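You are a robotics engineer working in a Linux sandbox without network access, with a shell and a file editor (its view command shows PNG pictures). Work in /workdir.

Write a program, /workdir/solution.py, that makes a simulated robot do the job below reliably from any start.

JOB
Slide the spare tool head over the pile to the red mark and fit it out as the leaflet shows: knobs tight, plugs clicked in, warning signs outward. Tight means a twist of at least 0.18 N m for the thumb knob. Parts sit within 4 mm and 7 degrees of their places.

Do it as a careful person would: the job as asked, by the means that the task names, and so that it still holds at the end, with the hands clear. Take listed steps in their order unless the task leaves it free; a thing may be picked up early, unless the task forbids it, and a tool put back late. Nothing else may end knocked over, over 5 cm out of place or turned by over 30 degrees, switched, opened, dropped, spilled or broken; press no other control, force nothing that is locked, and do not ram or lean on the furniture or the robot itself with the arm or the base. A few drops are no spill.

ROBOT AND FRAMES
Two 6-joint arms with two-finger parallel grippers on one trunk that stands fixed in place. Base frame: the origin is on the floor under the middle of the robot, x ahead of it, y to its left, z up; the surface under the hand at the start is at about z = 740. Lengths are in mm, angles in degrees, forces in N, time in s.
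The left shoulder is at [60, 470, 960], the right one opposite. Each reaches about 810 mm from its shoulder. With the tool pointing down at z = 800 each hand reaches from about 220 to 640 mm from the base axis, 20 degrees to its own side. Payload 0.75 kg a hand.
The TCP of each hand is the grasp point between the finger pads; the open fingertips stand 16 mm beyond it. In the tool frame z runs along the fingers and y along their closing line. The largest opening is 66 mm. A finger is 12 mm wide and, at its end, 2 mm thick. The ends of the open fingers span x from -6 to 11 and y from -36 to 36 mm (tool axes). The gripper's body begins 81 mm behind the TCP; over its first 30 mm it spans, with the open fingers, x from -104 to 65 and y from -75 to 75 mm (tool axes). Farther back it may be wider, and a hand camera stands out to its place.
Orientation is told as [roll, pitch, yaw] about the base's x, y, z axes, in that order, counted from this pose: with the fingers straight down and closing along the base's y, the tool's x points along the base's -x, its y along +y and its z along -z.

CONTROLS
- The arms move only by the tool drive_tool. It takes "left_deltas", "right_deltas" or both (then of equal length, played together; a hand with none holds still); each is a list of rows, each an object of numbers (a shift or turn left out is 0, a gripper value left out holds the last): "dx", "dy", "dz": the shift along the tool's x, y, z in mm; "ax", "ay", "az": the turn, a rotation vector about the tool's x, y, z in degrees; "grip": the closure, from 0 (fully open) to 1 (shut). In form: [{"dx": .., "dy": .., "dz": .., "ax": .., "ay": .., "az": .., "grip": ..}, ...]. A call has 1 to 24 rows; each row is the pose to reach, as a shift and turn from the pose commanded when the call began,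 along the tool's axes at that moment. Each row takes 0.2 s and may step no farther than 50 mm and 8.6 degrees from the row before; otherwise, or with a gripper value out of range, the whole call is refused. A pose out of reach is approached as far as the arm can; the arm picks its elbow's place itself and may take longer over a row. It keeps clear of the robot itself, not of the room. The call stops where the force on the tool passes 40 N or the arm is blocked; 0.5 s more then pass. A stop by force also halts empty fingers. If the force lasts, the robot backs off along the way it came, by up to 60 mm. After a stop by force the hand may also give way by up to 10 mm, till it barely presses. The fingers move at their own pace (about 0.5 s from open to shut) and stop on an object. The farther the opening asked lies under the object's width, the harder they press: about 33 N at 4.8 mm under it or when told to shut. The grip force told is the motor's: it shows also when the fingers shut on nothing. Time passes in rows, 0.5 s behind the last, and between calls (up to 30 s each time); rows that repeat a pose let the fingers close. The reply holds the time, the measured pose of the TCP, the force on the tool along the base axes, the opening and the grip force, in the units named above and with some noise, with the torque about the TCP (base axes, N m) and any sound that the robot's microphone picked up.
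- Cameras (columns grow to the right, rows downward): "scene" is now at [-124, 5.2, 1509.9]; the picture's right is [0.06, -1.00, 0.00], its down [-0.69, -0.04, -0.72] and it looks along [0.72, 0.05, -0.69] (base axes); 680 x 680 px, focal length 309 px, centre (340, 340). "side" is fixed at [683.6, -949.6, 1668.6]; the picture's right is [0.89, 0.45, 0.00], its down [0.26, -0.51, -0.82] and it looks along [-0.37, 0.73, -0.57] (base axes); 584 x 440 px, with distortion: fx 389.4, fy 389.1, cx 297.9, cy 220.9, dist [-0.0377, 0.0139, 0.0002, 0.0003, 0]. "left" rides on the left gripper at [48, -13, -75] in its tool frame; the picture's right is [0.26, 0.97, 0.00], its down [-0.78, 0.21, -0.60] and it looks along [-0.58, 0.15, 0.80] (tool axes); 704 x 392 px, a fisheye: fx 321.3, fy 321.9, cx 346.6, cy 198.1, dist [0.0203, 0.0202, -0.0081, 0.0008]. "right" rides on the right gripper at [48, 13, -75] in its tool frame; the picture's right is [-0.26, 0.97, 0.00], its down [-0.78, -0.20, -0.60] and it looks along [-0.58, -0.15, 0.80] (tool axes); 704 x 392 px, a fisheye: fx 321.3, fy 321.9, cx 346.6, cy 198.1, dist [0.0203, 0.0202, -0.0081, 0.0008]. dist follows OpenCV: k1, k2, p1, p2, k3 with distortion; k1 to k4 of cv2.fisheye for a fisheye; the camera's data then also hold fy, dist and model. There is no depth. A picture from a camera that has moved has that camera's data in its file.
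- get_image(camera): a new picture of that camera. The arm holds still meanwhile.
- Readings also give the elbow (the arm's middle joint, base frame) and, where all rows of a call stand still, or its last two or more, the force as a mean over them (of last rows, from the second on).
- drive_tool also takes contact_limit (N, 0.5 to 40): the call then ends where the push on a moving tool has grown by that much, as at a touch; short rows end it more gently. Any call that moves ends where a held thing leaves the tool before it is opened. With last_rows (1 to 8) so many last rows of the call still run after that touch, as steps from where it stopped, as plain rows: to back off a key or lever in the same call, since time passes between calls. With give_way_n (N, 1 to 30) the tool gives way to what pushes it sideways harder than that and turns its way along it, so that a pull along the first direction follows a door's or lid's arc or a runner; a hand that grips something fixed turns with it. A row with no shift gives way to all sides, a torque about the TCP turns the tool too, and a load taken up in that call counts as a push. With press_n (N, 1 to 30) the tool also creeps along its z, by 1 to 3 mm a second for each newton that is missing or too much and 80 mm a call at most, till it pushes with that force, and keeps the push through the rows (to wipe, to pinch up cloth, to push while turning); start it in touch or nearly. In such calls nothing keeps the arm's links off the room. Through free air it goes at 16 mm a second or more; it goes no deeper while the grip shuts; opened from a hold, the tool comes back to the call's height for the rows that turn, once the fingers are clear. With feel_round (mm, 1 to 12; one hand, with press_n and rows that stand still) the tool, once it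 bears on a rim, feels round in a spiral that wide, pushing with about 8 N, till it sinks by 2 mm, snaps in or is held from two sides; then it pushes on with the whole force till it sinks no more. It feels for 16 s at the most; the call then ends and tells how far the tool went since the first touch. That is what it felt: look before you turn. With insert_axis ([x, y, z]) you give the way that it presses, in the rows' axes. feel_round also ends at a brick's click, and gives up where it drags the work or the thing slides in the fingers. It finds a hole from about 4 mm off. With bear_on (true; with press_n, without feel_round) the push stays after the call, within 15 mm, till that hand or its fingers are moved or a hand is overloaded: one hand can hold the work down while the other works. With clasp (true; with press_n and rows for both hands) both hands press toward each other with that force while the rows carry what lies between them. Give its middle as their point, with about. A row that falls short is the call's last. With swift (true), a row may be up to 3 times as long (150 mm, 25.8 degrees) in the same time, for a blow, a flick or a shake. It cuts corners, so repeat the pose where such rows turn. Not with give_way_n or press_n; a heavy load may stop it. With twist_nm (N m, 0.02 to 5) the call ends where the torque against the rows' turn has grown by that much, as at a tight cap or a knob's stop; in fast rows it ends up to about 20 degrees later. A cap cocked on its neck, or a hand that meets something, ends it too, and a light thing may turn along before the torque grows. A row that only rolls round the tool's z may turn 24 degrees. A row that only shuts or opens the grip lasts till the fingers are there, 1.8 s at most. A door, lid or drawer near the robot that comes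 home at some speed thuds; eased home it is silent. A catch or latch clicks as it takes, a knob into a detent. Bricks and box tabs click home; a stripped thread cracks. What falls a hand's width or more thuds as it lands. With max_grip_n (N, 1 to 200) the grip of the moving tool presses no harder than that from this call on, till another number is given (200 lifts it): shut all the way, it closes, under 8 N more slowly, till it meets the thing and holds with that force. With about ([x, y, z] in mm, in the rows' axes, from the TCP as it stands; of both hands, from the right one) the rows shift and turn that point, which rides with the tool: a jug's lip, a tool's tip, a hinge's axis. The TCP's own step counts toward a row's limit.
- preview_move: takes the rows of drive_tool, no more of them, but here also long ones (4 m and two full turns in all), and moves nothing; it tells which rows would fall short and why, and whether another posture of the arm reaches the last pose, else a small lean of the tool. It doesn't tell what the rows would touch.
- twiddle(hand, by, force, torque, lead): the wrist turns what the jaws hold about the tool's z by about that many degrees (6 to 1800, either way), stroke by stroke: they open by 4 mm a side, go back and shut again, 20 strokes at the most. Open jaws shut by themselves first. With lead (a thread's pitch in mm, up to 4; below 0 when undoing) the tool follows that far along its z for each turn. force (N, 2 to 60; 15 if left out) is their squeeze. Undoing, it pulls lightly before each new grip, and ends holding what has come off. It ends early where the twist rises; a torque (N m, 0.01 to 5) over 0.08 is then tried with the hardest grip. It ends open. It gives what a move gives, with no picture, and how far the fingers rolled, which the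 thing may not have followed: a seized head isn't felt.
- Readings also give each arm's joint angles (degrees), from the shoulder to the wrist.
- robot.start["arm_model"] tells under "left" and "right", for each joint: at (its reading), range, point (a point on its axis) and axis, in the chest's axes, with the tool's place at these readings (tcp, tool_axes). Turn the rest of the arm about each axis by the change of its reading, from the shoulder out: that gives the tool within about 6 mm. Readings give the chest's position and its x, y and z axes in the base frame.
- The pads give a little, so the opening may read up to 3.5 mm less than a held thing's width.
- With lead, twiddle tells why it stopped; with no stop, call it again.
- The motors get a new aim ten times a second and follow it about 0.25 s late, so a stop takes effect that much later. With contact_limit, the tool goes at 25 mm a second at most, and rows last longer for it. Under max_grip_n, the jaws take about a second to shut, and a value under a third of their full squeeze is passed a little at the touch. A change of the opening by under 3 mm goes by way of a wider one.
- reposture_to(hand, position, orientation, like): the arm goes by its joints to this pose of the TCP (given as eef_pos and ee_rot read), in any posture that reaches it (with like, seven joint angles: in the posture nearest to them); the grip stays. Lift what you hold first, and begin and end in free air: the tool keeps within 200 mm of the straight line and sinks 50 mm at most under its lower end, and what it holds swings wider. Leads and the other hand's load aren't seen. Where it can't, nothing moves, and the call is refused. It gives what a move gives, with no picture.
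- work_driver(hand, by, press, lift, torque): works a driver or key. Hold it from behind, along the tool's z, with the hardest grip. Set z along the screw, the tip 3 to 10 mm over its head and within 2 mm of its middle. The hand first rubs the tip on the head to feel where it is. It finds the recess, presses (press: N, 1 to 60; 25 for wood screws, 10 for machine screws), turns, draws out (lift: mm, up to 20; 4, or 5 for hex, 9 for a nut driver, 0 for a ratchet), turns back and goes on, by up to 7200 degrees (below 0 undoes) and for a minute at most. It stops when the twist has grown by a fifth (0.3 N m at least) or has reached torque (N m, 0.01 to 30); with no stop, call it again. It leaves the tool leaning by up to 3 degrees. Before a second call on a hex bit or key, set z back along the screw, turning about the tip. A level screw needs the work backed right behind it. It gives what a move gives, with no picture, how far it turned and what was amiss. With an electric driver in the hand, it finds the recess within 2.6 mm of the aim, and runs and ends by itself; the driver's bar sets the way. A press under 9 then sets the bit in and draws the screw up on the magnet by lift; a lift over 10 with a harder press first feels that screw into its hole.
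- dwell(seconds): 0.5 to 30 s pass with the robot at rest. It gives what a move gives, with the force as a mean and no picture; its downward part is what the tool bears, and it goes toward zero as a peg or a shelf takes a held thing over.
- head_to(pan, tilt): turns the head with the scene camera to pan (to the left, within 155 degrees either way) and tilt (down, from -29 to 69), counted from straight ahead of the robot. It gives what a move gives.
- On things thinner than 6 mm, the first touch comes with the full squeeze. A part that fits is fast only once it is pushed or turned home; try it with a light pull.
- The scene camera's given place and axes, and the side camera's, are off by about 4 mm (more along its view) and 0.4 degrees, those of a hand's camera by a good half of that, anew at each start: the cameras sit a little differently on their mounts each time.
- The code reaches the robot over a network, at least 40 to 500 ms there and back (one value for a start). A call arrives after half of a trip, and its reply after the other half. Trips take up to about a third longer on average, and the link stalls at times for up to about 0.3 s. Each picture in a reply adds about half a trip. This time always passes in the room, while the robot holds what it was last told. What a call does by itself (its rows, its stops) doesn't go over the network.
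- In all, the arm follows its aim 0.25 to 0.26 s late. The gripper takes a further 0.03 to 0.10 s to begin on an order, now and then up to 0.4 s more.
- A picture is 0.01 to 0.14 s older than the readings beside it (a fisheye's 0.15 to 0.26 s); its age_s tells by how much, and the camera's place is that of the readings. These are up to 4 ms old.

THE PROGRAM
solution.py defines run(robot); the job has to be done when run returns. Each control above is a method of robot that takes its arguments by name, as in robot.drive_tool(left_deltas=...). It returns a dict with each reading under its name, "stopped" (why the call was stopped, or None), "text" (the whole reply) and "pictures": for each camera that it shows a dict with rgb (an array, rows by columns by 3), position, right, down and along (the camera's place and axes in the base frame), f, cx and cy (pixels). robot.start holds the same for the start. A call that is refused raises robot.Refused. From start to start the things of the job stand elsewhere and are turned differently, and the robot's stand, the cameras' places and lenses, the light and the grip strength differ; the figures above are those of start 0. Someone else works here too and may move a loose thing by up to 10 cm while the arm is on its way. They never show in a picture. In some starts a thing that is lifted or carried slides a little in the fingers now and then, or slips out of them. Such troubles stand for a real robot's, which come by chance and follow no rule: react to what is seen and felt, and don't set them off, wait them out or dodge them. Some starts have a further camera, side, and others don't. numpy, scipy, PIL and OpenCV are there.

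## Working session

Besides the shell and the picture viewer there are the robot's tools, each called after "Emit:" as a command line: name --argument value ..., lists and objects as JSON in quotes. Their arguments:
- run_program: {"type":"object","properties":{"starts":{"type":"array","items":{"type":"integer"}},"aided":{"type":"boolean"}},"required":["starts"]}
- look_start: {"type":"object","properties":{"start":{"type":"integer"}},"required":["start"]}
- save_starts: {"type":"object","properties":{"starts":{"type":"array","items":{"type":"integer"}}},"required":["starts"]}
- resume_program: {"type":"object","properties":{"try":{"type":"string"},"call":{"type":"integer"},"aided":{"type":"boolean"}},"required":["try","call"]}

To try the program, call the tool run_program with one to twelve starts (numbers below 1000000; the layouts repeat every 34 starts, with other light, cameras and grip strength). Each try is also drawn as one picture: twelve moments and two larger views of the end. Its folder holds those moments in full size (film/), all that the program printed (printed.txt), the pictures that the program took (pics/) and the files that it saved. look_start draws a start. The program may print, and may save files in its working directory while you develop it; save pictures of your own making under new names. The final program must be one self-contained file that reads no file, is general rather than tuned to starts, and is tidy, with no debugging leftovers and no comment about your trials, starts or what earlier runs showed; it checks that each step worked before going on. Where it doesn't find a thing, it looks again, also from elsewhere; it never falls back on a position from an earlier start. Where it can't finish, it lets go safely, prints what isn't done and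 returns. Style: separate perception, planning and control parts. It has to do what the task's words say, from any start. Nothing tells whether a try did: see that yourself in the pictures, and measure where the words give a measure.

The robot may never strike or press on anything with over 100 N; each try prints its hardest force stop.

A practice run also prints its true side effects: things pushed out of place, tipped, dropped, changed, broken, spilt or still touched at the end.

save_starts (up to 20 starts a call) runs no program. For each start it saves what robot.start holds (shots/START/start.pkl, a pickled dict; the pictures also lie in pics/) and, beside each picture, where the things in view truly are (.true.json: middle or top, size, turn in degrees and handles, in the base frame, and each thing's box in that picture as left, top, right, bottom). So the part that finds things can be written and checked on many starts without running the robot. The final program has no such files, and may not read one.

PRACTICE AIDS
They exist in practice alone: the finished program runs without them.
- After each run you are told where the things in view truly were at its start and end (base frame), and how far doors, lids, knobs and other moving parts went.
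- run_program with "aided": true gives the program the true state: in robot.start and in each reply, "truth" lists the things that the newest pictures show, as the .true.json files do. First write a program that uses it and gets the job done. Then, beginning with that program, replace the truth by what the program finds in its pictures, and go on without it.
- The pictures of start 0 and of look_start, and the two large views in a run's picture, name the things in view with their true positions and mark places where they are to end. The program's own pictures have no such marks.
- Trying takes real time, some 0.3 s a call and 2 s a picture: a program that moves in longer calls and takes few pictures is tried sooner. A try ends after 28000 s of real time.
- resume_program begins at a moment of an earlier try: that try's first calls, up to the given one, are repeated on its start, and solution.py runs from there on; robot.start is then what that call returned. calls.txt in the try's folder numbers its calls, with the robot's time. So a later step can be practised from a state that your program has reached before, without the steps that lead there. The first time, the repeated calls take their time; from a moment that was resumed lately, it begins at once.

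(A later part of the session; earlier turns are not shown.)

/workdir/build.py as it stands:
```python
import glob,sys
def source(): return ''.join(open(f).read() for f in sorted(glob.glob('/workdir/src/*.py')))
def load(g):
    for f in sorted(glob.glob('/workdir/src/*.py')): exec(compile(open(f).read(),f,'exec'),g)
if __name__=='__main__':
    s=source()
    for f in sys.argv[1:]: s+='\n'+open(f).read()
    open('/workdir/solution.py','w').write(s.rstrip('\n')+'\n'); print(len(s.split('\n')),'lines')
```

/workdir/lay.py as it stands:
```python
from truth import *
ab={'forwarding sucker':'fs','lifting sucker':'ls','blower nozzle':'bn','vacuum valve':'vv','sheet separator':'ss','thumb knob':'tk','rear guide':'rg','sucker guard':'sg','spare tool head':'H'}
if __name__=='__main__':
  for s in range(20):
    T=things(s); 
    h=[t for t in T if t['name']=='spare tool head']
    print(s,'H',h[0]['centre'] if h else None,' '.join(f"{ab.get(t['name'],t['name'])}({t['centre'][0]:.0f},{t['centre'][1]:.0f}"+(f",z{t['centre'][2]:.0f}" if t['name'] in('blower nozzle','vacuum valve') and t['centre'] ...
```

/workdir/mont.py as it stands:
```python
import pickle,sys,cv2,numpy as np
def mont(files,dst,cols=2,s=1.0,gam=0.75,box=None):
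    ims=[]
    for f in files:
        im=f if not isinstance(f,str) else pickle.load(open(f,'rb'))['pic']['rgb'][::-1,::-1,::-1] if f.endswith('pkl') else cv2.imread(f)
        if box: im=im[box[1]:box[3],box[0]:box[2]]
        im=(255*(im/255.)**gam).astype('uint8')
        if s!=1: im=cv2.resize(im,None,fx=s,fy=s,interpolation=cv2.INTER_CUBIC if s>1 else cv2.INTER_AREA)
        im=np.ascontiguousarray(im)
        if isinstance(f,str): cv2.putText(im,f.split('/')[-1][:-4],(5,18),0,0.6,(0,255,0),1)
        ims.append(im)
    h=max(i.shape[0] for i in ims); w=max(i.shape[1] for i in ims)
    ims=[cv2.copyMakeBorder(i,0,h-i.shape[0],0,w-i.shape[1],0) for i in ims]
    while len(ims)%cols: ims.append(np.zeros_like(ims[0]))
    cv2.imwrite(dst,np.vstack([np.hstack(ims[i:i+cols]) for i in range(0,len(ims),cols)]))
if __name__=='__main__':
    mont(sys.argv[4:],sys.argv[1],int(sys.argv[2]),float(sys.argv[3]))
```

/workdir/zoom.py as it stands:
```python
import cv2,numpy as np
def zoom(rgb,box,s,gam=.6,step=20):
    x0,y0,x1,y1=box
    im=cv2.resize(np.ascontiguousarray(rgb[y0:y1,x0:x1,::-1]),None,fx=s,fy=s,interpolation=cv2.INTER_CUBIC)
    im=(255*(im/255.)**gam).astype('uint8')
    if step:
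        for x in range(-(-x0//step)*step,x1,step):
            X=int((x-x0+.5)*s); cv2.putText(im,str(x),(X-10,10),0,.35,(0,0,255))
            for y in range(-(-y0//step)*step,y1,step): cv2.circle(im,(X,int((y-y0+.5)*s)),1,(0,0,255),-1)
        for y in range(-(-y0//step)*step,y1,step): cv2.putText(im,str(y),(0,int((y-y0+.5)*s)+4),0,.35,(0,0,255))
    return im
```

```bash
cd /workdir && cat src/80_job.py src/24_parts.py
```

```text
# =============================================================================
# Control: the job
# =============================================================================

class Job:
    """Goes through the leaflet's steps with both hands, one hand at a time."""

    # For a hand's calibration: a point of the head (y outward), azimuth aside, lean and distance.
    GAZES = [((0, 0, 100), 0, 5, 260), ((-20, 90, 100), 35, 0, 220), ((0, -40, 100), -35, 20, 200),
             ((-20, 60, 100), -40, -10, 240), ((10, 0, 100), 40, 25, 170), ((-30, 40, 100), 0, -5, 170)]

    def __init__(self, robot):
        self.bench = Bench(np.eye(4))
        self.hands = {side: Hand(robot, side, self.bench) for side in SIDES}
        self.planners = [hand.planner for hand in self.hands.values()]
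        self.busy = None            # the hand that is away from its rest
        self.lookouts, self.cells = {}, None

    def use(self, side):
        hand = self.hands[side]
        if self.busy not in (None, hand):
            self.busy.park()
        self.busy = hand
        return hand

    # -- finding things --------------------------------------------------------------

    def locate(self):
        """Find the fixture; from then on all poses are in its frame."""
        for hand in self.hands.values():
            hand.anchor(hand.rest)
        for yaw, side in itertools.product((0, -15, 15), self.hands):
            hand = self.hands[side]
            for y, azimuth in ((250, -35), (150, -35), (300, -10), (150, 0), (50, -30)):
                hand.calibration.start_from(np.eye(4))
                hand.travel([pose((380, hand.outward * y, 1040), leaning(hand.outward * azimuth, 0))])
                if find_fixture(hand.picture(), hand.calibration, hand.joints, yaw):
                    self.bench.base, self.busy = hand.calibration.stand, hand
                    return
            hand.calibration.start_from(np.eye(4))
            hand.travel([hand.rest])
        raise Trouble("the spare tool head was not found")

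    def calibrate(self, hand):
        """Look at the head from several sides, to learn the arm's errors. Returns the views."""
        views, calibration = [], hand.calibration
        for target, aside, lean, distance in self.GAZES:
            for more in (0, 10, 20):
                tool = hand.planner.gaze(vec(*target) * (1, hand.outward, 1), aside * hand.outward,
                                         lean + more, distance)
                if hand.planner.can_hover(tool):
                    hand.go(tool)
                    views.append(hand.look())
                    hand.drift = np.eye(4)
                    break
        if sum(view.fit is not None for view in views) < 3:
            raise Trouble(f"the {hand.side} camera did not make out the head")
        calibration.seen_mount = calibration.mount
        for _ in range(2):
            for view in views:
                view.mount = calibration.seen_mount
            changes = [twist_between(calibration.mount, fit_mount(view)[0]) for view in views]
            calibration.seen_mount = nudged(calibration.mount, np.median(changes, 0), calibration.mount[:3, 3])
        self.bench.base = calibration.stand
        self.lookouts[hand.side] = Lookouts(hand.planner, views[-1], self.cells)
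        return views

    def overlook(self, side, wishes):
        """Take the view that shows most of the wished cells, and lessen the wishes by it."""
        lookouts = self.lookouts[side]
        number, _ = lookouts.best(wishes)
        hand = self.use(side)
        hand.set_opening(OPENING)
        hand.go(lookouts.tools[number])
        lookouts.used(number)
        wishes *= 1 - 0.6 * lookouts.shown[number]
        return hand.look()

    def survey(self):
        """Calibrate each hand, overlook the table with it, and find the leaflet and all parts."""
        cells = self.bench.ground(25).reshape(-1, 3) + 20 * UP
        self.cells = cells[(apply(inverse(self.bench.base), cells)[:, 0] < 810)
                           & (LEAFLET.distance(cells - (220, -80, 0)) > 0)]
        survey, wishes = Survey(self.bench), np.ones(len(self.cells), np.float32)
        for side in sorted(SIDES, key=lambda side: side != self.busy.side):
            if self.hands[side] is not self.busy:
                self.hands[side].calibration.start_from(self.bench.base)
            for view in self.calibrate(self.use(side)):
                survey.add(view)
            for _ in range(7):
                survey.add(self.overlook(side, wishes))
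        leaflet = survey.leaflet()
        if leaflet is not None:
            self.bench.leaflet = LEAFLET, leaflet
        self.search(survey, wishes)

    def search(self, survey, wishes):
        """Find the parts that are missing, with more and more views."""
        bench = self.bench
        for effort in range(7):
            for lying, kind in itertools.product((False, True) if effort else (False,), KINDS[::-1]):
                if survey.views and bench.missing(kind):
                    least = Survey.SURE - 0.025 * effort if lying else Survey.LIKELY
                    found = survey.find(kind, bench.missing(kind), bench.things() + [bench.leaflet], lying, least)
                    bench.parts += [Part(kind, where) for where in found]
            if not any(map(bench.missing, KINDS)):
                return
            merits = {side: self.lookouts[side].best(wishes)[1] for side in SIDES}
            merits[self.busy.side] *= 1.3
            for _ in range(3):
                survey.add(self.overlook(max(merits, key=merits.get), wishes))

    def search_again(self, part):
        """Forget where a part was, and look for it, first of all near there."""
        self.bench.parts.remove(part)
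        for lookouts in self.lookouts.values():
            lookouts.forget()
        known = list(self.bench.parts)
        self.search(Survey(self.bench, part.middle), np.float32(0.02 + closeness(self.cells, part.middle, 90)))
        for found in self.bench.parts:
            if found not in known and found.kind is part.kind and norm(found.middle - part.middle) < 8:
                found.mishaps = part.mishaps

    # -- checking --------------------------------------------------------------------

    def gazes(self, target):
        """Views of a point of the head from the front, with the nearer hand."""
        side = min(SIDES, key=lambda side: norm(self.hands[side].calibration.shoulder - target))
        hand = self.use(side)
        hand.set_opening(OPENING)
        ahead = heading(target - hand.calibration.shoulder)
        for aside, lean in ((-ahead, 25), (0, 15), (-ahead / 2, 35), (-1.5 * ahead, 15)):
            tool = hand.planner.gaze(target, aside, lean, 190)
            if hand.planner.can_hover(tool):
                hand.go(tool)
                yield hand.look()

    def check(self, part, hand=None):
        """See that a part sits in its seat, and return its twist from there.

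        A hand that is there already looks first. A part that sits badly counts as loose again.
        """
        tip, seen = pose(part.kind.tip), (SEEN, None)
        for view in itertools.chain([hand.look()] if hand else [], self.gazes(part.middle)):
            where, fit = fit_seated(view, part, self.bench.things(part))
            if fit.support > SEEN and fit.count > 40:
                miss = twist_between(part.pose @ tip, where @ tip)
                if norm(miss[:3]) < 2.8 and norm(miss[3:5]) < 6:
                    return miss
                seen = max(seen, (fit.support, where), key=lambda pair: pair[0])
        if seen[1] is None:
            raise Lost(part, "is not in its seat")
        part.pose, part.seat, part.fast = seen[1], None, False
        raise Trouble(f"the {part.kind.name} sits badly")

    def square(self, separator, skew):
        for _ in range(3):
            transfer = plan_squaring(self.planners, separator)
            if abs(skew) < 2.5 or transfer.cost == np.inf:
                return
            hand = self.use(transfer.side)
            hand.square(separator, transfer.take)
            skew = self.check(separator, hand)[5]

    # -- the steps -------------------------------------------------------------------

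    def slide_head(self, slack):
        for _ in range(4):
            if abs(self.bench.head_miss) <= slack:
                return
            transfer = plan_slide(self.planners, self.bench.head_miss)
            if transfer.cost == np.inf:
                break
            self.use(transfer.side).slide(transfer.take)
        raise Trouble("the head does not stand at the mark")

    def move(self, part, seat, transfers):
        """Make the first of the transfers: into the seat, or else onto the table."""
        transfer = transfers[0]
        hand = self.use(transfer.side)
        try:
            hand.take(part, transfer)
            if len(transfers) > 1:
                return hand.stand(transfer.place, transfer.put)
            hand.fit(seat, transfer.put)
            miss = self.check(part, hand)
            if part.kind is SEPARATOR:
                self.square(part, miss[5])
        except Trouble:
            part.mishaps[hand.side][transfer.grasp] += 1
            raise

    def advance(self, kind):
        """Do the next thing for the parts of a kind. False when there is nothing more to be done."""
        if self.busy.part:
            self.busy.put_away()
        slack = [part for part in self.bench.parts if part.kind is KNOB and part.seat is not None and not part.fast]
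        if slack:
            stroke = plan_stroke(self.planners, slack[0])
            if stroke.cost == np.inf:
                return False
            self.use(stroke.side).tighten(slack[0], stroke)
            return True
        self.slide_head(2.5)
        plan = plan_step(self.planners, kind)
        if plan:
            self.move(*plan)
        return plan is not None

    def fit_all(self, kind):
        lost = None
        for _ in range(22):
            try:
                if lost:
                    part, lost = lost, None
                    self.search_again(part)
                if not self.advance(kind):
                    return
            except Trouble as trouble:
                print(f"Trying again: {trouble}.")
                lost = trouble.part if isinstance(trouble, Lost) else None

    def undone(self, kinds=KINDS):
        """What is still to be done, in words."""
        left = [f"{len(self.bench.free_seats(kind))} x {kind.name} not fitted"
                for kind in kinds if self.bench.free_seats(kind)]
        return left + [f"a {part.kind.name} is not fast" for part in self.bench.parts
                       if part.kind in kinds and part.seat is not None and not part.fast
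                       and (part.kind is KNOB or part.kind.clicks)]

    def work(self):
        self.locate()
        self.survey()
        self.slide_head(1.5)
        for step in STEPS:
            for kind in step:
                self.fit_all(kind)
            if self.undone(step):
                break
        self.slide_head(1.8)

    def withdraw(self):
        """Put down what is still held, and draw the hand clear of the work."""
        if self.busy:
            if self.busy.part:
                self.busy.put_away()
            self.busy.park()


def run(robot):
    job = Job(robot)
    for stage in (job.work, job.withdraw):
        try:
            stage()
        except (Trouble, robot.Refused) as trouble:
            print(f"Stopped: {trouble}.")
    undone = ["the head is not at the mark"] * bool(abs(job.bench.head_miss) > 3) + job.undone()
    print("Not done: " + "; ".join(undone) + "." if undone else "The head stands at the mark and is fitted out.")


class Kind:
    """A sort of part. Its frame has the origin at its foot and z along its upright axis."""

    def __init__(self, name, body, seats, entry, grasps, folds, tint=None, bulk=(0, 0, 0), sides=((1, 0, 0),),
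                 short=0.0, relay=3.0, tip=0.0, lead_in=0.0, slant=0.0, clicks=False, slots=()):
        self.name, self.body, self.skin = name, body, body.skin(5.0)
        self.tint, self.bulk = tint, vec(*bulk)         # its colour, and the point where most of that is
        self.rests = [np.eye(4)] + [self._lying(vec(*side)) for side in sides]
        self.seats = [pose(seat) for seat in seats]     # its places on the head
        self.entry = entry          # height over its place at which it is just clear
        self.tip = tip * UP         # the point that meets the hole or the stud
        self.lead_in = vec(-lead_in, 0, 0)      # where it comes down before its place, and is looked at
        self.slant = nudged(np.eye(4), vec(0, 0, 0, 0, slant, 0), self.tip)     # as it is held on its way in
        self.short = short          # height over its place at which it may be let go
        self.clicks = clicks
        self.slots = [pose(slot) for slot in slots]     # where the rack holds it
        self.relay = relay          # the cost of standing it on the table on its way
        self.grasps, self.sites, self.widths, self.costs = map(np.array, zip(*grasps))
        self.symmetries = np.array([pose(rotation=rot_z(360 * i / folds)) for i in range(folds)])
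        self.round = folds > 2
        self.height = body.corners[:, 2].max()
        self.middle = body.middle

    def _lying(self, side):
        """Its pose on a table when it has fallen toward one side."""
        planes = ConvexHull(self.body.skin(2.0)).equations
        facing = planes[planes[:, :3] @ side > 0.1]
        reach = -(facing[:, :3] @ self.skin.mean(0) + facing[:, 3]) / (facing[:, :3] @ side)
        *normal, offset = facing[reach.argmin()]
        return pose(-offset * UP, aligning(vec(*normal), -UP))


def pinches(site, width, azimuth=0, leans=range(-60, 141, 10), best=20, back=0.0, cost=0.0):
    """Grasps of a site on a part, as (tool pose, site, width, cost). back draws the hand back along its fingers."""
    grasps = []
    for lean in leans:
        axes = leaning(azimuth, lean)
        price = cost + back / 4 + abs(lean - best) / 40 + max(0, lean - 45) / 15 + (lean < 0)
        grasps.append((pose(site - axes @ (PINCH + back * UP), axes), site, width, price))
    return grasps


def top_pinches(height, top, width, **options):
    """Grasps of a part's top end: a deep one, and for want of room some with the fingertips alone."""
    return [grasp for z, back, cost in ((height, 0, 0), (height, 5, 0), (top - 4, 3.5, 1), (top - 3, 5.5, 2))
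            for grasp in pinches(z * UP, width, back=back, cost=cost, **options)]


def flat_pinches(site, width, axes):
    """Grasps with the jaws above and below a site, good only for laying the part down elsewhere."""
    return [(pose(site - axes @ (PINCH + back * UP), axes), site, width, 8 + back / 4) for back in (0, 4)]


def end_pinches(length):
    return [grasp for roll in (90, -90) for grasp in flat_pinches(length / 2 * UP, length, turn((roll, 0, 0)))]


# Colours against the table's, as log ratios (lightness, red, yellow): the mean and the spread.
BLACK, DARK = vec((-1.1, 0, -0.13), (0.3, 0.12, 0.2)), vec((-0.7, -0.07, -0.27), (0.3, 0.12, 0.15))
BRASS, YELLOW = vec((-0.55, 0.17, 0.52), (0.25, 0.09, 0.2)), vec((-0.1, 0.04, 0.9), (0.3, 0.1, 0.35))
BLUE, PALE = vec((-0.45, -0.32, -0.72), (0.35, 0.17, 0.27)), vec((-0.2, -0.05, -0.22), (0.3, 0.08, 0.1))


def pair(x, y, z):
    return [(x, -y, z), (x, y, z)]


def make_sucker(name, cup, shank, flange, grip, colours, tint, place):
    shell, band, rubber = colours
    body = Body(2.0).lathe([
        (cup, 0, rubber), (cup, 0.9, rubber), (4, 5.7, "brass"), (4, 12.5, shell),
        (shank - 4.25, 12.5, shell), (shank, 17.6, shell), (shank, 46.8, shell), (flange, 46.8, shell),
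        (flange, 49.9, shell), (flange - 0.75, 50.6, shell), (grip, 50.6, shell), (grip, 63.9, band),
        (grip, 69, shell), (grip, 71.6, shell), (grip - 1, 72.9, shell), (4.1, 73.4, "brass")])
    return Kind(name, body, pair(*place, PLATE_TOP - 46.8), 46.8, top_pinches(63, 72.5, 2 * grip), 36,
                tint, (0, 0, 44))


def make_plug(name, stem, radius, spot, colour, tint, places):
    top = stem + 22.4
    body = Body(1.5).lathe([
        (2.6, 0, "bronze"), (3.9, 2.3, "bronze"), (3.9, stem, colour), (radius, stem, colour),
        (radius, top - 1.75, colour), (radius - 1.1, top, colour), (spot, top + 0.35, "dark")])
    grasps = top_pinches(stem + 14, top - 1, 2 * radius) + end_pinches(top)
    return Kind(name, body, [vec(*place) - stem * UP for place in places], stem, grasps, 36,
                tint, (0, 0, stem + 10), relay=8, clicks=True)


KNOB_GRIP, KNOB_PITCH, THREAD = vec(0, 0, 22), 1.0, 6.4     # THREAD: its way from first bite to seat


def make_knob():
    body = Body(1.5).lathe([(10, 0, "dark"), (10, 4.2, "dark"), (7.5, 4.2, "dark"), (7.5, 15.2, "dark"),
                            (15, 15.2, "dark"), (15, 25.7, "dark"), (13, 28.3, "lid")])
    grasps = top_pinches(KNOB_GRIP[2], 26.5, 30, best=10) + end_pinches(28.3)
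    grasps += pinches(18 * UP, 30, leans=range(120, 181, 10), back=4)
    return Kind("thumb knob", body, pair(-58.1, 86, PLATE_TOP + 3.2), STUD_TOP - PLATE_TOP - 3.2, grasps, 36,
                DARK, (0, 0, 19), [(1, 0, 0), (0, 0, 1)], short=THREAD)


def make_separator():
    body = Body(2.5)
    for xs, zs in (((-16.2, 10.9), (65.1, 68.6)), ((-16.2, -13.1), (7.1, 65.1)), ((-44.7, -13.1), (5, 7.1))):
        body.box(xs, (-11.85, 11.85), zs, edges=False)
    body.strip([(10.9, 65.1), (10.9, 68.6), (-16.2, 68.6), (-16.2, 7.1), (-44.7, 7.1), (-44.7, 5),
                (-13.1, 5), (-13.1, 65.1)], 11.85).circle(0, 0, 68.6, 3.9)
    body.box((-44.3, -9.6), (-13, 13), (0, 5)).lathe([(9.4, 8.6, "dark"), (9.4, 15.8, "dark")], -34, 0)
    body.lines([(-16.3, y, z) for y, z in ((3.1, 22.2), (3.1, 54.8), (-3.1, 54.8), (-3.1, 22.2))], True)
    grasps = pinches(vec(-15, 0, 68), 24, best=25) + pinches(vec(-12, 0, 70), 24, 180, best=0, cost=1)
    for x, azimuth in itertools.product((-14, -4, 5), (0, 180)):
        grasps += pinches(vec(x, 0, 66.5), 24, azimuth, back=4.5, cost=1.5 + (x + 14) / 20)
    for (y, back), azimuth in itertools.product(((0, 0), (0, 4.5), (-7, 4.5), (7, 4.5)), (90, -90)):
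        grasps += pinches(vec(-2.6, y, 67), 27, azimuth, back=back, cost=1.5 + abs(y) / 7)
    for (x, y, azimuth), roll in itertools.product(((7, 0, 180), (7, 7, 180), (7, -7, 180), (7, 8, -150), (7, -8, 150),
                                                    (2, 8, -90), (2, -8, 90)), (90, -90)):
        grasps += flat_pinches(vec(x, y, 66.85), 3.5, leaning(azimuth, 90) @ rot_z(roll))
    return Kind("sheet separator", body, pair(-58.1, 86, PLATE_TOP - 65.3), STUD_TOP - PLATE_TOP,
                grasps, 1, YELLOW, (-10, 0, 60), [(1, 0, 0), (-1, 0, 0), (0, 1, 0), (0, -1, 0)],
                short=9.5, tip=65.3, lead_in=14, slant=2.5)


def make_guide():
    body = Body(2.5).box((-8.6, 8.6), (-12.6, 12.6), (52.1, 73.1))
    body.box((-3.75, 3.75), (-9.6, 9.6), (0, 52.1))
    grasps = top_pinches(66, 72, 25.5) + top_pinches(66, 72, 17.5, azimuth=90)
    return Kind("rear guide", body, pair(-16, 123, PLATE_TOP - 52.1), 52.1, grasps, 2,
                DARK, (0, 0, 61), [(1, 0, 0), (0, 1, 0)], short=4, relay=8, lead_in=24,
                slots=[(5, -310, 0), (5, -400, 0)])


def make_guard():
    body = Body(3.0).box((-1.9, 1.9), (-44.9, 44.9), (0, 47))
    for side in (1, -1):
        body.lines([(-2, side * y, z) for y, z in
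                    ((6.1, 15.4), (32.1, 15.4), (32.1, 42.9), (6.1, 42.9))], True)
    grasps = [grasp for azimuth in (90, -90) for y in (0, -20, 20) for grasp in
              pinches(vec(0, y, 43), 4, azimuth, cost=abs(y) / 20)]
    return Kind("sucker guard", body, [(-36, 0, PLATE_TOP)], 13.9, grasps, 1, DARK, (0, 0, 30),
                slots=[(75, -355, 0)])


SEPARATOR, KNOB, GUIDE, GUARD = make_separator(), make_knob(), make_guide(), make_guard()
FORWARDER = make_sucker("forwarding sucker", 12, 12.5, 17, 11.7, ("pale", "green", "green"), PALE, (-8, 74))
LIFTER = make_sucker("lifting sucker", 9, 9.45, 14, 8.65, ("dark", "dark", "dark"), BLACK, (-10, 24))
VALVE = make_plug("vacuum valve", 19.4, 12.1, 7.4, "blue", BLUE, [(46, -30, CARRIAGE_TOP)])
NOZZLE = make_plug("blower nozzle", 23.7, 8.05, 4.9, "brass", BRASS, pair(-58, 22, PLATE_TOP))

# Things that the hand works on and does not carry: the head's handle, and the front of a fitted separator.
GRIP = Kind("red handle", Body(3).lathe([(12, -15, "red"), (12, 12, "red")]), [], 0,
            pinches(0 * UP, 24, leans=range(-20, 71, 10)), 36)
WEB = Kind("web", SEPARATOR.body, [], 0, pinches(vec(-32, 0, 63), 0, leans=range(20, 61, 10), best=30), 1)
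WEB_FLUSH = -15.0           # the x of a separator's front when its web lies against the head's plate

# The leaflet's steps after the slide, in its order.
STEPS = [[SEPARATOR], [KNOB], [LIFTER, FORWARDER], [VALVE, NOZZLE], [GUARD, GUIDE]]
KINDS = sum(STEPS, [])
```

```bash
cd /workdir && cat src/50_planning.py
```

```text
# =============================================================================
# Planning: where the hand can hold a part, and how it gets there
# =============================================================================

WAY_OUT = 45.0              # how far the open hand backs away from a part
LIFT = 35.0                 # how far a part is first raised
CRUISE = 245.0              # the tool's height on long ways


def clearance(points, things, enough, floor=0.0):
    """Least distance from the points to the table and the things, up to enough."""
    least = min(enough, points[:, 2].min() - floor)
    low, high = points.min(0), points.max(0)
    for body, where in things:
        reach, middle = max(least, 0.0), where[:3, :3] @ body.middle + where[:3, 3]
        if norm(middle - middle.clip(low, high)) > body.radius + reach:
            continue
        local = (points - where[:3, 3]) @ where[:3, :3]
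        near = (np.abs(local - body.middle) < body.half + reach).all(1)
        if near.any():
            least = min(least, body.distance(local[near]).min())
    return least


class Stance:
    """The hand at a part: its pose, its opening when shut and when open, and the way it comes and goes."""

    def __init__(self, tool=None, width=0.0, spare=0.0, way_out=None, cost=np.inf):
        self.tool, self.width, self.opening = tool, width, min(width + spare, OPENING)
        self.way_out, self.cost = way_out, cost

    @property
    def outside(self):
        return shifted(self.tool, self.way_out)


class Planner:
    """Plans for one arm."""

    def __init__(self, side, calibration, bench):
        self.side, self.calibration, self.bench = side, calibration, bench
        self.linkage = calibration.linkage

    def strain(self, tools, most=1.0):
        return self.linkage.strain(self.calibration.flange(tools), most)

    def room(self, tool, opening, things, load=None):
        """Clearance of the fingers with their load, and that of the palm and the forearm."""
        fingers = finger_skins(opening) if load is None else np.vstack([finger_skins(opening), load])
        frames = self.linkage.frames(self.linkage.joints(self.calibration.flange(tool)))
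        forearm = apply(self.calibration.stand, np.linspace(frames[3][:3, 3], frames[5][:3, 3], 12))
        things = things + [self.bench.leaflet, (TRUNK, self.bench.base)]
        return (clearance(apply(tool, fingers), things, 12.0),
                min(clearance(apply(tool, PALM_SKINS[self.side]), things, 20.0),
                    clearance(forearm, things[:-1], 50.0) - 30))

    def _crowding(self, tools, opening, things):
        """The cost of coming near things at any of these poses."""
        cost = 0.0
        for tool in tools:
            fingers, palm = self.room(tool, opening, things)
            if fingers < 0.5 or palm < 2:
                return np.inf
            cost = max(cost, max(0, 6 - fingers) / 2 + max(0, 14 - palm) / 4 + max(0, 6 - palm) / 2)
        return cost

    def stance(self, tool, width, lift, things, strain):
        """The best opening and way out for a hold at this pose, where the part takes up some width."""
        best = Stance()
        held = self._crowding([tool, shifted(tool, lift)], width, things)
        for spare, price in ((16, 0.0), (10, 0.4), (6, 1.2)):
            if held + price + strain >= best.cost:
                break
            for k, way in enumerate((unit(UP - tool[:3, 2]), UP, -tool[:3, 2])):
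                tools = np.array([shifted(tool, way * WAY_OUT * share) for share in (0, 0.5, 1)])
                cost = strain + price + 0.05 * k + 0.3 * self.strain(tools[-1])
                if cost + held < best.cost:
                    cost += max(held, self._crowding(tools, width + spare, things))
                    if cost < best.cost:
                        best = Stance(tool, width, spare, way * WAY_OUT, cost)
        return best

    def _raised(self, tool, height):
        flange = self.calibration.flange(shifted(tool, UP * max(0.0, height - tool[2, 3])))
        return self.calibration.unflange(self.linkage.pulled_in(flange, 8.0))

    def gaze(self, target, aside, lean, distance):
        """A pose, well over the work, in which the camera sees a point beside the fingertips."""
        axes = leaning(heading(target - self.calibration.shoulder) + aside, lean)
        eye, along = self.calibration.seen_mount[:3, 3], self.calibration.seen_mount[:3, 2]
        sight = unit(0.6 * along - 0.4 * unit(eye))
        return self._raised(pose(target - axes @ (eye + sight * distance), axes), 200)

    def can_hover(self, tool):
        return self.strain(tool) < np.inf and min(self.room(tool, OPENING, self.bench.things())) >= 12

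    def route(self, start, goal, opening, things, load=None):
        """Poses to pass through, joint by joint, on a clear way to the goal. A load is carried low."""
        def room(tool):
            sag = min(12.0, 0.15 * min(norm(tool[:3, 3] - end[:3, 3]) for end in (start, goal)))
            return min(self.room(shifted(tool, -sag * UP), opening, things, load))

        def least_room(way):
            joints = self.calibration.joints(np.array([start, *way, goal]))
            legs = [np.linspace(a, b, 2 + int(np.abs(b - a).max() / 1.5)) for a, b in zip(joints, joints[1:])]
            return min(room(self.calibration.tool(q)) for q in np.vstack(legs))

        def between(a, b, share):
            first, last = self.calibration.joints(np.array([a, b]))
            return self.calibration.tool(first + share * (last - first))

        ways, low = [], max(start[2, 3], goal[2, 3])
        if norm(goal[:3, 3] - start[:3, 3]) < 150:
            ways += [[]] + [[self._raised(end, CRUISE)] for end in (goal, start) if load is None]
        for height in [low, low + 25, low + 50, low + 80] * (load is not None) + [CRUISE, CRUISE + 60]:
            up, over = self._raised(start, height), self._raised(goal, height)
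            ways += [[between(up, over, share), over] for share in ((0,) if load is None else (0.6, 0.3, 0))]
        enough, rooms = min(room(start), room(goal)) - 1.0, []
        for way in ways:
            rooms.append(least_room(way))
            if rooms[-1] >= enough:
                break
        if max(rooms) < min(enough, 0.0) - 1.0:
            raise Trouble(f"the {self.side} hand has no clear way")
        return ways[int(np.argmax(rooms))] + [goal]


def askew_grasps(kind):
    """Each grasp also with the pads askew to the part, which gives way as they shut; and by how much."""
    skews = list(itertools.product((0, -10, 10, -20, 20), (0,) if kind.round else (0, -12, 12)))
    hinges = unit(np.cross(kind.grasps[:, :3, 1], UP) + 1e-3 * kind.grasps[:, :3, 2 if kind.round else 0])
    tools = [[nudged(tool, np.r_[0, 0, 0, tilt * hinge + twist * UP], site) for tilt, twist in skews]
             for tool, site, hinge in zip(kind.grasps, kind.sites, hinges)]
    return np.array(tools), np.hypot(*np.transpose(skews))


class Station:
    """A part at one pose, and one arm's best stance there for each of its grasps."""

    def __init__(self, planner, part, where, lift, things, askew=False):
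        kind = self.kind = part.kind
        self.planner, self.lift, self.things = planner, lift * UP, things
        self.costs = kind.costs + 2 * part.mishaps[planner.side]
        grasps, skews = askew_grasps(kind) if askew else (kind.grasps[:, None], np.zeros(1))
        self.tools = (where @ kind.symmetries @ grasps[:, :, None]).reshape(len(grasps), -1, 4, 4)
        self.skews = np.repeat(skews, len(kind.symmetries))
        flat = self.tools.reshape(-1, 4, 4)
        strains = (planner.strain(flat) + planner.strain(pose(self.lift) @ flat)) / 2
        self.strains = np.where(flat[:, 2, 2] < 0.1, strains, np.inf).reshape(len(grasps), -1) + self.skews / 7
        self.floor = self.strains.min(1)        # per grasp, what a stance costs at the least
        self._stances = {}

    def stance(self, grasp):
        if grasp not in self._stances:
            best = Stance()
            for i in np.argsort(self.strains[grasp]):
                if self.strains[grasp, i] >= best.cost:
                    break
                width = self.kind.widths[grasp] + 0.22 * self.skews[i]
                stance = self.planner.stance(self.tools[grasp, i], width, self.lift, self.things,
                                             self.strains[grasp, i])
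                best = min(best, stance, key=lambda s: s.cost)
            self._stances[grasp], self.floor[grasp] = best, best.cost
        return self._stances[grasp]


class Transfer:
    """The cheapest way for one of the arms to bring a part from one pose to another.

    takes and puts hold a station for each arm. The cost is inf where there is no way.
    """

    def __init__(self, takes, puts):
        self.cost = np.inf
        options = [(take.costs[g] + take.floor[g] + put.floor[g], g, take, put)
                   for take, put in zip(takes, puts) for g in range(len(take.floor))]
        for floor, g, take, put in sorted(options, key=lambda option: option[0]):
            if floor >= self.cost:
                break
            cost = take.costs[g] + put.stance(g).cost
            if cost + take.floor[g] < self.cost and cost + take.stance(g).cost < self.cost:
                self.side, self.grasp = take.planner.side, g
                self.take, self.put = take.stance(g), put.stance(g)
                self.place = self.put.tool @ inverse(take.kind.grasps[g])
                self.cost = cost + self.take.cost

    @staticmethod
    def floor(takes, puts):
        return min((take.costs + take.floor + put.floor).min() for take, put in zip(takes, puts))


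def stations(planners, part, where, lift, askew=False):
    things = planners[0].bench.things(part)
    return [Station(planner, part, where, lift, things, askew) for planner in planners]


def free_spots(bench, part, lying=False):
    """Clear places on the table, before the robot, where the part can be stood, or laid."""
    kind, things = part.kind, bench.things(part)
    if lying:
        options = kind.rests[1:], (-145, -175), range(-320, 321, 80), range(0, 360, 45)
    else:
        options = kind.rests[:1], (-125, -150, -175), range(-320, 321, 40), (0,) if kind.round else (0, -40, 40, -90, 90)
    for rest, x, y, yaw in itertools.product(*options):
        spot = pose(rotation=rot_z(yaw)) @ rest
        centre = apply(spot, kind.middle * lying)
        spot = shifted(spot, (x - centre[0], apply(bench.base, (400, y, 0))[1] - centre[1], 0))
        if clearance(apply(spot, kind.skin), things, 30.0, floor=-np.inf) >= 30 - 10 * lying:
            yield spot


class Delivery:
    """Plans the transfers that bring a part to a seat, if need be by way of the table."""

    def __init__(self, planners, part):
        self.planners, self.part, self.bench = planners, part, planners[0].bench
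        self.start = stations(planners, part, part.pose, LIFT, askew=True)
        self._spots = {}

    def spots(self, lying):
        if lying not in self._spots:
            self._spots[lying] = [stations(self.planners, self.part, spot, LIFT)
                                  for spot in free_spots(self.bench, self.part, lying)]
        return self._spots[lying]

    def plan(self, seat):
        """The transfers and their cost, which is inf where there is no way."""
        kind = self.part.kind
        end = stations(self.planners, self.part, shifted(self.bench.seat(kind, seat), kind.short * UP),
                       kind.entry + 11 - kind.short)
        transfers, cost = self._upright(self.start, end)
        return (transfers, cost) if cost < np.inf else self._laid_down_first(end)

    def _upright(self, start, end):
        """Straight to the end, or with a stop on the table where the part is stood."""
        best, relay = [Transfer(start, end)], self.part.kind.relay
        cost = best[0].cost
        if cost > relay + 3:
            def floor(spot):
                return relay + Transfer.floor(start, spot) + Transfer.floor(spot, end)

            for spot in sorted(self.spots(False), key=floor)[:60]:
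                if floor(spot) < cost - 0.5:
                    hops = [Transfer(start, spot), Transfer(spot, end)]
                    if relay + hops[0].cost + hops[1].cost < cost:
                        best, cost = hops, relay + hops[0].cost + hops[1].cost
        return best, cost

    def _laid_down_first(self, end):
        """For a part that lies badly: it is first laid where it is easier to take."""
        def floor(spot):
            return Transfer.floor(self.start, spot) + min(Transfer.floor(spot, end), 25)

        if any(station.stance(grasp).cost < np.inf for station in self.start for grasp in range(len(station.floor))):
            hops = ((Transfer(self.start, spot), spot) for spot in sorted(self.spots(True), key=floor))
            for hop, spot in itertools.islice(((hop, spot) for hop, spot in hops if hop.cost < np.inf), 12):
                rest, cost = self._upright(spot, end)
                if cost < np.inf:
                    return [hop] + rest, hop.cost + 10 + cost
        return [], np.inf


def plan_rest(planner, part, grasp):
    """A spot on the table where the arm can stand, or else lay, the part that it holds, and its stance; or None."""
    for lying, most in ((False, 2.5), (True, 6)):
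        for spot in sorted(free_spots(planner.bench, part, lying), key=lambda spot: norm(spot[:3, 3] - part.middle)):
            stance = stations([planner], part, spot, LIFT)[0].stance(grasp)
            if stance.cost < most:
                return spot, stance
    return None


def plan_step(planners, kind):
    """Share the loose parts of a kind among its free seats: (part, seat, transfers) of the first."""
    bench = planners[0].bench
    parts, seats = bench.loose(kind), bench.free_seats(kind)
    deliveries = [Delivery(planners, part) for part in parts]
    plans = {(delivery.part, seat): delivery.plan(seat) for delivery in deliveries for seat in seats}

    def cost(pairing):
        return min(plans[pairing][1], 1000.0)

    shares = [list(zip(some, order)) for some in itertools.permutations(parts)
              for order in itertools.permutations(seats)]
    first = min(min(shares, key=lambda share: sum(map(cost, share))), key=cost, default=None)
    return (*first, plans[first][0]) if first and cost(first) < 1000 else None


def plan_slide(planners, distance):
    """The arm, and its stance, that can move the head's handle by a distance along y."""
    bench = planners[0].bench
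    handle, things = Part(GRIP, bench.head), [thing for thing in bench.things() if thing[0] is not HEAD]
    ends = [[Station(planner, handle, shifted(bench.head, HANDLE + (0, y, 3)), 5, things) for planner in planners]
            for y in (0, distance)]
    return Transfer(*ends)


def plan_squaring(planners, separator):
    """The arm, and its stance, that can push a fitted separator's web against the plate."""
    before = stations(planners, Part(WEB, separator.pose), separator.pose, 5)
    return Transfer(before, before)


class Stroke:
    """The longest clockwise sweep that an arm can make about a knob, with its hand at some lean."""

    STEP, OPENING = 8.0, 42.0

    def __init__(self, planner, knob, lean):
        self.side, self.lean = planner.side, lean
        things, grip = planner.bench.things(knob), apply(knob.pose, KNOB_GRIP)
        ahead = heading(grip - planner.calibration.shoulder)

        def tool(azimuth):
            axes = leaning(ahead + azimuth, lean)
            return pose(grip - axes[:, 2] * PINCH[2], axes)

        def free(azimuth):
            fingers, palm = planner.room(tool(azimuth), self.OPENING, things)
            stretch = planner.linkage.stretch(planner.calibration.flange(tool(azimuth)))
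            return planner.strain(tool(azimuth)) < np.inf and stretch < 596 and fingers > 3 and palm > 8

        left, right = (list(itertools.takewhile(free, np.arange(0, end, np.sign(end) * self.STEP)))
                       for end in (155, -155))
        self.tools = np.array([tool(azimuth) for azimuth in left[:0:-1] + right])
        self.sweep = self.STEP * (len(self.tools) - 1)
        self.cost = 360 / self.sweep + lean / 12 if self.sweep > 0 else np.inf


def plan_stroke(planners, knob):
    return min((Stroke(planner, knob, lean) for planner in planners for lean in (0, 12, 18, 24, 32, 40, 48)),
               key=lambda stroke: stroke.cost)


def holding(kind, place, hold, tool):
    """The tool's pose, next to the given one, that puts a held part at a place."""
    if not kind.round:
        return min((place @ symmetry @ inverse(hold) for symmetry in kind.symmetries),
                   key=lambda option: norm(twist_between(tool, option)[3:]))
    axes = aligning((tool @ hold)[:3, 2], place[:3, 2]) @ tool[:3, :3]
    return pose(place[:3, 3] - axes @ hold[:3, 3], axes)


def centred(hold, kind, grasp):
    """The part's pose in the tool's frame once the shutting fingers have centred it."""
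    across = min((symmetry @ kind.grasps[grasp] for symmetry in kind.symmetries),
                 key=lambda tool: norm(turn_vector(hold @ tool)))
    pinch = apply(hold @ across, PINCH)
    twist = np.r_[0, -pinch[1], 0, turn_vector(aligning((hold @ across)[:3, 1], vec(0, 1, 0)))]
    return nudged(hold, twist, pinch)


class Lookouts:
    """The poses from which one arm can overlook the table, and how well each shows each point."""

    def __init__(self, planner, view, points):
        self.planner, self.tools, self.eyes, shown = planner, [], [], []
        bench, mount, view = planner.bench, planner.calibration.seen_mount, copy.copy(view)
        depth = depth_image(view, view.fingers())
        for x, y, z in itertools.product(range(270, 790, 85), range(-560, 561, 112), (250, 330)):
            eye = apply(bench.base, (x, y, TABLE_TOP + z))
            ahead = heading(eye - planner.calibration.shoulder)
            axes = [leaning(ahead + aside, lean) for aside in range(-90, 91, 30) for lean in (-25, -5, 15, 35)]
            tools = np.array([pose(eye - rotation @ mount[:3, 3], rotation) for rotation in axes])
            tools = tools[planner.strain(tools) < 2.5]
            if len(tools):
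                near = ((520 - np.linalg.norm(points - eye, axis=1)) / 200).clip(0, 1)
                near *= ~hidden(eye, points, bench.fixture(), 2.0)
            for tool in tools:
                view.pose = tool @ mount
                pixels = view.project(points)
                shown.append(near * view.shows(pixels, 25) * (sample(depth, pixels)[:, 0] > 1000))
                self.tools.append(tool)
                self.eyes.append(eye)
        self.shown, self.worth = np.array(shown, np.float32), np.ones(len(shown))

    def best(self, wishes):
        """The number and the merit of the pose that shows most of what is wished for."""
        merits = self.shown @ wishes * self.worth
        for number in np.argsort(-merits):
            if self.planner.can_hover(self.tools[number]):
                return number, merits[number]
            self.worth[number] = 0
        return 0, 0.0

    def forget(self):
        self.worth[:] = 1

    def used(self, number):
        """Later views had better be from elsewhere."""
        self.worth *= np.clip(np.linalg.norm(self.eyes - self.eyes[number], axis=1) / 200, 0.3, 1)
```

```bash
cd /workdir && sed -n '/== searched/,$p' runs/033_start19/log.txt | cut -c1-220 | head -90; cat e1.py dev.py
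```

```text
== searched 26 26 126.6 rg[5 -310 0] rg[5 -400 0] sg[76 -356 0] bn[-210 402 0] bn[100 448 0] vv[-200 310 0] fs[12 208 0] fs[178 214 0] ls[-156 -38 0] ls[-200 209 0] tk[-136 -187 0] tk[-32 -526 0] ss[-120 -331 0] ss[122 -
== slide right 30/40 t 126.6
   HEAD moved -40.0 to -40.0
== ss 0 right 1 g 7 10/-82 10/-0 cost 2.8 t 156.8
   [27] pre [0.2 -0.4 0.7 -0.6 0.2 -0.4] 0.81 279 cam None
   [28] pre [0.3 0.1 0.5 -0.4 -0.1 0.2] 0.77 316 cam None
   [29] held [-0.1 0.2 -1.0 0.1 -0.7 -0.6] 0.75 286 cam None w 23.5
   [30] held [-0.5 0.2 0.2 -0.0 1.0 -0.1] 0.58 281 cam 0.77 w 23.5
   settle [0.0 0.0 18.0] [0.1 -0.5 -0.3]
   settle [0.0 0.0 18.0] [0.1 -0.3 0.1]
   tip to [0.0 0.0 10.0] [0.0 0.4 9.2] [2.3, 1.1, 5.2]
   [31] held [0.1 0.1 -0.0 0.1 -0.1 0.1] 0.57 275 cam 0.75 w 23.5
   TRUTH sheet separator [ -81. -118.   69.]
   [32] seated ss [0.4 0.7 1.4 -0.1 -0.9 -0.0] z 36.1 0.57 291 cam 0.71
== ss 1 right 1 g 8 26/141 20/-0 cost 7.4 t 197.1
   [33] pre [-0.5 -0.4 -0.2 -0.5 0.0 0.8] 0.72 216 cam (0.51, 578)
   [34] pre [-0.1 -0.2 -0.0 -0.4 0.1 -0.0] 0.68 255 cam (0.57, 442)
>>> Trying again: the sheet separator was missed by the fingers.
   TRUTH sheet separator [ 130. -139.   18.]
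== searched 3 37 233.4 rg[5 -310 0] rg[5 -400 0] sg[76 -356 0] bn[-210 402 0] bn[100 448 0] vv[-200 310 0] fs[12 208 0] fs[178 214 0] ls[-156 -38 0] ls[-200 209 0] tk[-136 -187 0] tk[-32 -526 0] ss[153 -127 -10]L missing
>>> Not done: 1 x sheet separator not fitted; 2 x thumb knob not fitted; 2 x lifting sucker not fitted; 2 x forwarding sucker not fitted; 1 x vacuum valve not fitted; 2 x blower nozzle not fitted; 1 x sucker guard not fi
real time 184 robot 244.6 MB 317 cpu 36
# experiment harness (dev only)
import os,pickle,sys,time,traceback
sys.path.insert(0,'/workdir')
from lay import ab
np.set_printoptions(suppress=True,precision=2,linewidth=170)
N=[0]; _log=open('log.txt','w')
def log(*a): print(*a,file=_log,flush=True)
def f2(x): return '['+' '.join(f'{v:.1f}' for v in np.ravel(x))+']'
def snd(r): return [l[:200] for l in r['text'].split('\n') if l and not l.startswith(('left_','right_','time_s','chest','head pan','stops so far','left joints','right joints'))]
def save(v,tag,**extra):
    os.makedirs('cap',exist_ok=True); N[0]+=1
    pickle.dump(dict(rgb=v.rgb,focal=v.focal,centre=v.centre,warp=v.warp,pose=v.pose,mount=v.mount,width=v.width,head=JOB[0].bench.head[1,3],**extra),open(f'cap/{N[0]:03d}_{tag}.pkl','wb')); return N[0]
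def wrap_(owner,name,after=None,before=None):
    f=getattr(owner,name) if not isinstance(owner,dict) else owner[name]
    def g(*a,**k):
        if before: before(*a,**k)
        r=f(*a,**k)
        if after: after(r,*a,**k)
        return r
    if isinstance(owner,dict): owner[name]=g
    else: setattr(owner,name,g)
G=globals(); JOB=[None]; T0=time.time(); _print=print
def print(*a,**k):
    if 'file' not in k: log('>>>',*a)
    _print(*a,**k)
def now(): return max(h.reading['time_s'] for h in JOB[0].hands.values())
def _held(r,v,kind,hold,screens):
    h,f=r; p=pose(apply(inverse(hold),PINCH)); n=save(v,'held',kind=kind.name,where=v.tool@h)
    log(f'   [{n}] held',f2(twist_between(hold@p,h@p)),round(f.support,2),f.count,'cam',v.fit and round(v.fit.support,2),'w',v.width)
wrap_(G,'fit_held',_held)
def _stand(r,v,part,screens,*x,**k):
    w,f=r; n=save(v,'pre',kind=part.kind.name,where=w); log(f'   [{n}] pre',f2(twist_between(part.pose,w)),round(f.support,2),f.count,'cam',v.fit and (round(v.fit.support,2),v.fit.count))
wrap_(G,'fit_standing',_stand)
def _drive(r,a,*x,**k):
    s=snd(a.reading)
    if s: log('   !',a.side,a.reading['time_s'],s)
wrap_(Arm,'drive',_drive)
wrap_(Hand,'shift_tip',lambda r,a,place,off,*x,**k: log('   tip to',f2(off),f2(a.tip_miss(place)),a.read('wrist_force')))
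wrap_(Hand,'settle_tip',lambda r,a,place,off,*x,**k: log('   settle',f2(off),f2(a.tip_miss(place)-off)))
def _seated(r,v,part,screens):
    w,f=r; n=save(v,'seated',kind=part.kind.name,where=w); log(f'   [{n}] seated',ab[part.kind.name],f2(twist_between(part.pose,w)),'z',round(w[2,3],1),round(f.support,2),f.count,'cam',v.fit and round(v.fit.support,2))
wrap_(G,'fit_seated',_seated)
wrap_(Bench,'move_head',lambda r,b,d:log('   HEAD moved',round(d,1),'to',round(b.head[1,3],1)))
wrap_(Arm,'press',lambda r,a,F,*x:norm(F) and log('   press',F[2],a.read('wrist_force'),f2(a.tool[:3,3])))
wrap_(Arm,'travel',lambda r,a,T,force=0*UP,**k:norm(force) and log('    twist',round(a.twist,2),a.read('wrist_force'),a.width,a.read('finger_force')))
wrap_(Job,'__init__',lambda r,j,robot:JOB.__setitem__(0,j))
wrap_(Job,'locate',lambda r,j:log('located',j.busy.side,now(),f2(j.bench.base[:3,3])))
wrap_(Job,'calibrate',lambda V,j,h:log('cal',h.side,[v.fit and round(v.fit.support,2) for v in V],f2(h.calibration.errors[:6])))
wrap_(Survey,'add',lambda r,s,v:save(v,'sv',fit=v.fit and v.fit.support))
wrap_(Job,'search',lambda r,j,s,w:log('== searched',len(s.views),N[0],now(),' '.join(ab[p.kind.name]+f2(p.pose[:3,3].round()).replace('.0','')+'L'*int(p.pose[2,2]<.9) for p in j.bench.parts if p.seat is None),'missing',[ab[k.name] for k in KINDS if j.bench.missing(k)]))
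def _st(s): return f"{angle_between(s.tool[:3,2],-UP):.0f}/{heading(-s.tool[:2,0]):.0f}"
wrap_(Job,'move',before=lambda j,part,seat,ts:log('==',ab[part.kind.name],seat,ts[0].side,len(ts),'g',ts[0].grasp,_st(ts[0].take),_st(ts[0].put),'cost',round(ts[0].cost,1),'t',now()))
wrap_(Hand,'tighten',before=lambda a,k,st:log('== tighten',st.side,st.lean,st.sweep,'t',now()))
wrap_(Hand,'slide',before=lambda a,st:log('== slide',a.side,_st(st),'t',now()))
wrap_(Hand,'square',before=lambda a,p,st:log('== square 0',a.side,'1',_st(st),'t',now()))
TR={}
def _truth(v,a):
    T=a.robot.last.get('truth') or []
    h=[t for t in T if t['name']=='spare tool head']
    for t in T:
        if 'centre' not in t or t['name']=='spare tool head': continue
        c=np.array(t['centre'],float); old=TR.setdefault(t['name'],[])
        if not any(norm(c-o)<4 for o in old):
            near=any(H.part and norm(apply(H.bench.base,c)-H.part.middle)<25 for H in JOB[0].hands.values())
            if not near and now()>150: log('   TRUTH',t['name'],apply(a.bench.base,c).round())
            old.append(c)
wrap_(Arm,'picture',_truth)
class Spy:
    def __init__(s,r): s._r=r; s.last={}
    def __getattr__(s,n): return getattr(s._r,n)
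    def get_image(s,**k): s.last=s._r.get_image(**k); return s.last
_run=run
def run(robot):
    try: _run(Spy(robot))
    except Exception: log(traceback.format_exc())
    log('real time',round(time.time()-T0),'robot',now(),'MB',__import__('resource').getrusage(0).ru_maxrss//1024,'cpu',round(time.process_time()))
import build,pickle,os,sys,time,glob,json
build.load(globals())
from zoom import zoom
from mont import mont
np.set_printoptions(suppress=True,precision=2,linewidth=170)
R0=np.diag([-1.,1,-1])
def cap(f):
    d=pickle.load(open(f,'rb')); v=View(d['pic']); v.state=d['state']; v.side=d['side']; v.truth=d.get('truth'); v.width=v.state[v.side+'_width']
    v.rtool=pose(v.state[v.side+'_eef_pos'],Rotation.from_euler('xyz',v.state[v.side+'_ee_rot'],degrees=True).as_matrix()@R0)
    v.mount=inverse(v.rtool)@v.read_pose; v.name=os.path.basename(f)[:-4]
    return v
def overlay(v,sets,box=(0,0,704,392),s=2,gam=.7,flip=True,step=0):
    box=[int(b) for b in box]; box=[max(box[0],0),max(box[1],0),min(box[2],704),min(box[3],392)]
    im=zoom(v.rgb,box,s,gam,step)
    for P,c in zip(sets,[(0,255,0),(255,0,255),(0,0,255),(255,255,0),(0,255,255)]*9):
        for u in (v.project(P) if P.shape[-1]==3 else P): cv2.circle(im,tuple(((u-box[:2]+.5)*s*16-8).astype(int)),int(12 if s<3 else 16 if s<5 else 28),c,-1,cv2.LINE_AA,4)
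    return np.ascontiguousarray(im[::-1,::-1]) if flip else im
def around(v,P,m=15):
    u=v.project(P); return (*(u.min(0)-m),*(u.max(0)+m))
def sheet(ims,dst='v/a.png',cols=2): mont(ims,dst,cols,1,1)
def load(f):
    d=pickle.load(open(f,'rb')); P=d['pose']
    v=View(dict(rgb=d['rgb'],f=d['focal'][0],fy=d['focal'][1],cx=d['centre'][0],cy=d['centre'][1],dist=d['warp'],right=P[:3,0],down=P[:3,1],along=P[:3,2],position=P[:3,3]),d['width']); v.mount=d['mount']; v.d=d; v.name=os.path.basename(f)[:-4]; return v
def caps(run,pat=''): return [load(f) for f in sorted(glob.glob(f'runs/{run}*/cap/*{pat}*.pkl'))]
BYNAME={k.name:k for k in KINDS}
def show(run,nums,s=1,cols=2,box=None,head=-40,dst='v/a.png',fix=True):
    ims=[]
    for v in caps(run):
        if int(v.name[:3]) not in nums: continue
        sets=[np.zeros((0,3))]*2
        th=[(BYNAME[v.d['kind']].body,v.d['where'])] if 'kind' in v.d else []
        if fix: sets=[visible_edges(v,[(HEAD,pose((0,head,0)))],v.fingers()+th)[0],visible_edges(v,[(FRAME,np.eye(4)),(RACKS,np.eye(4))],v.fingers()+th+[(HEAD,pose((0,head,0)))])[0]]
        if th: sets.append(visible_edges(v,th,v.fingers())[0])
        im=overlay(v,sets,box or (0,0,704,392),s=s); cv2.putText(im,v.name,(5,18),0,.6,(0,255,255),2); ims.append(im)
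    sheet(ims,dst,cols)
```

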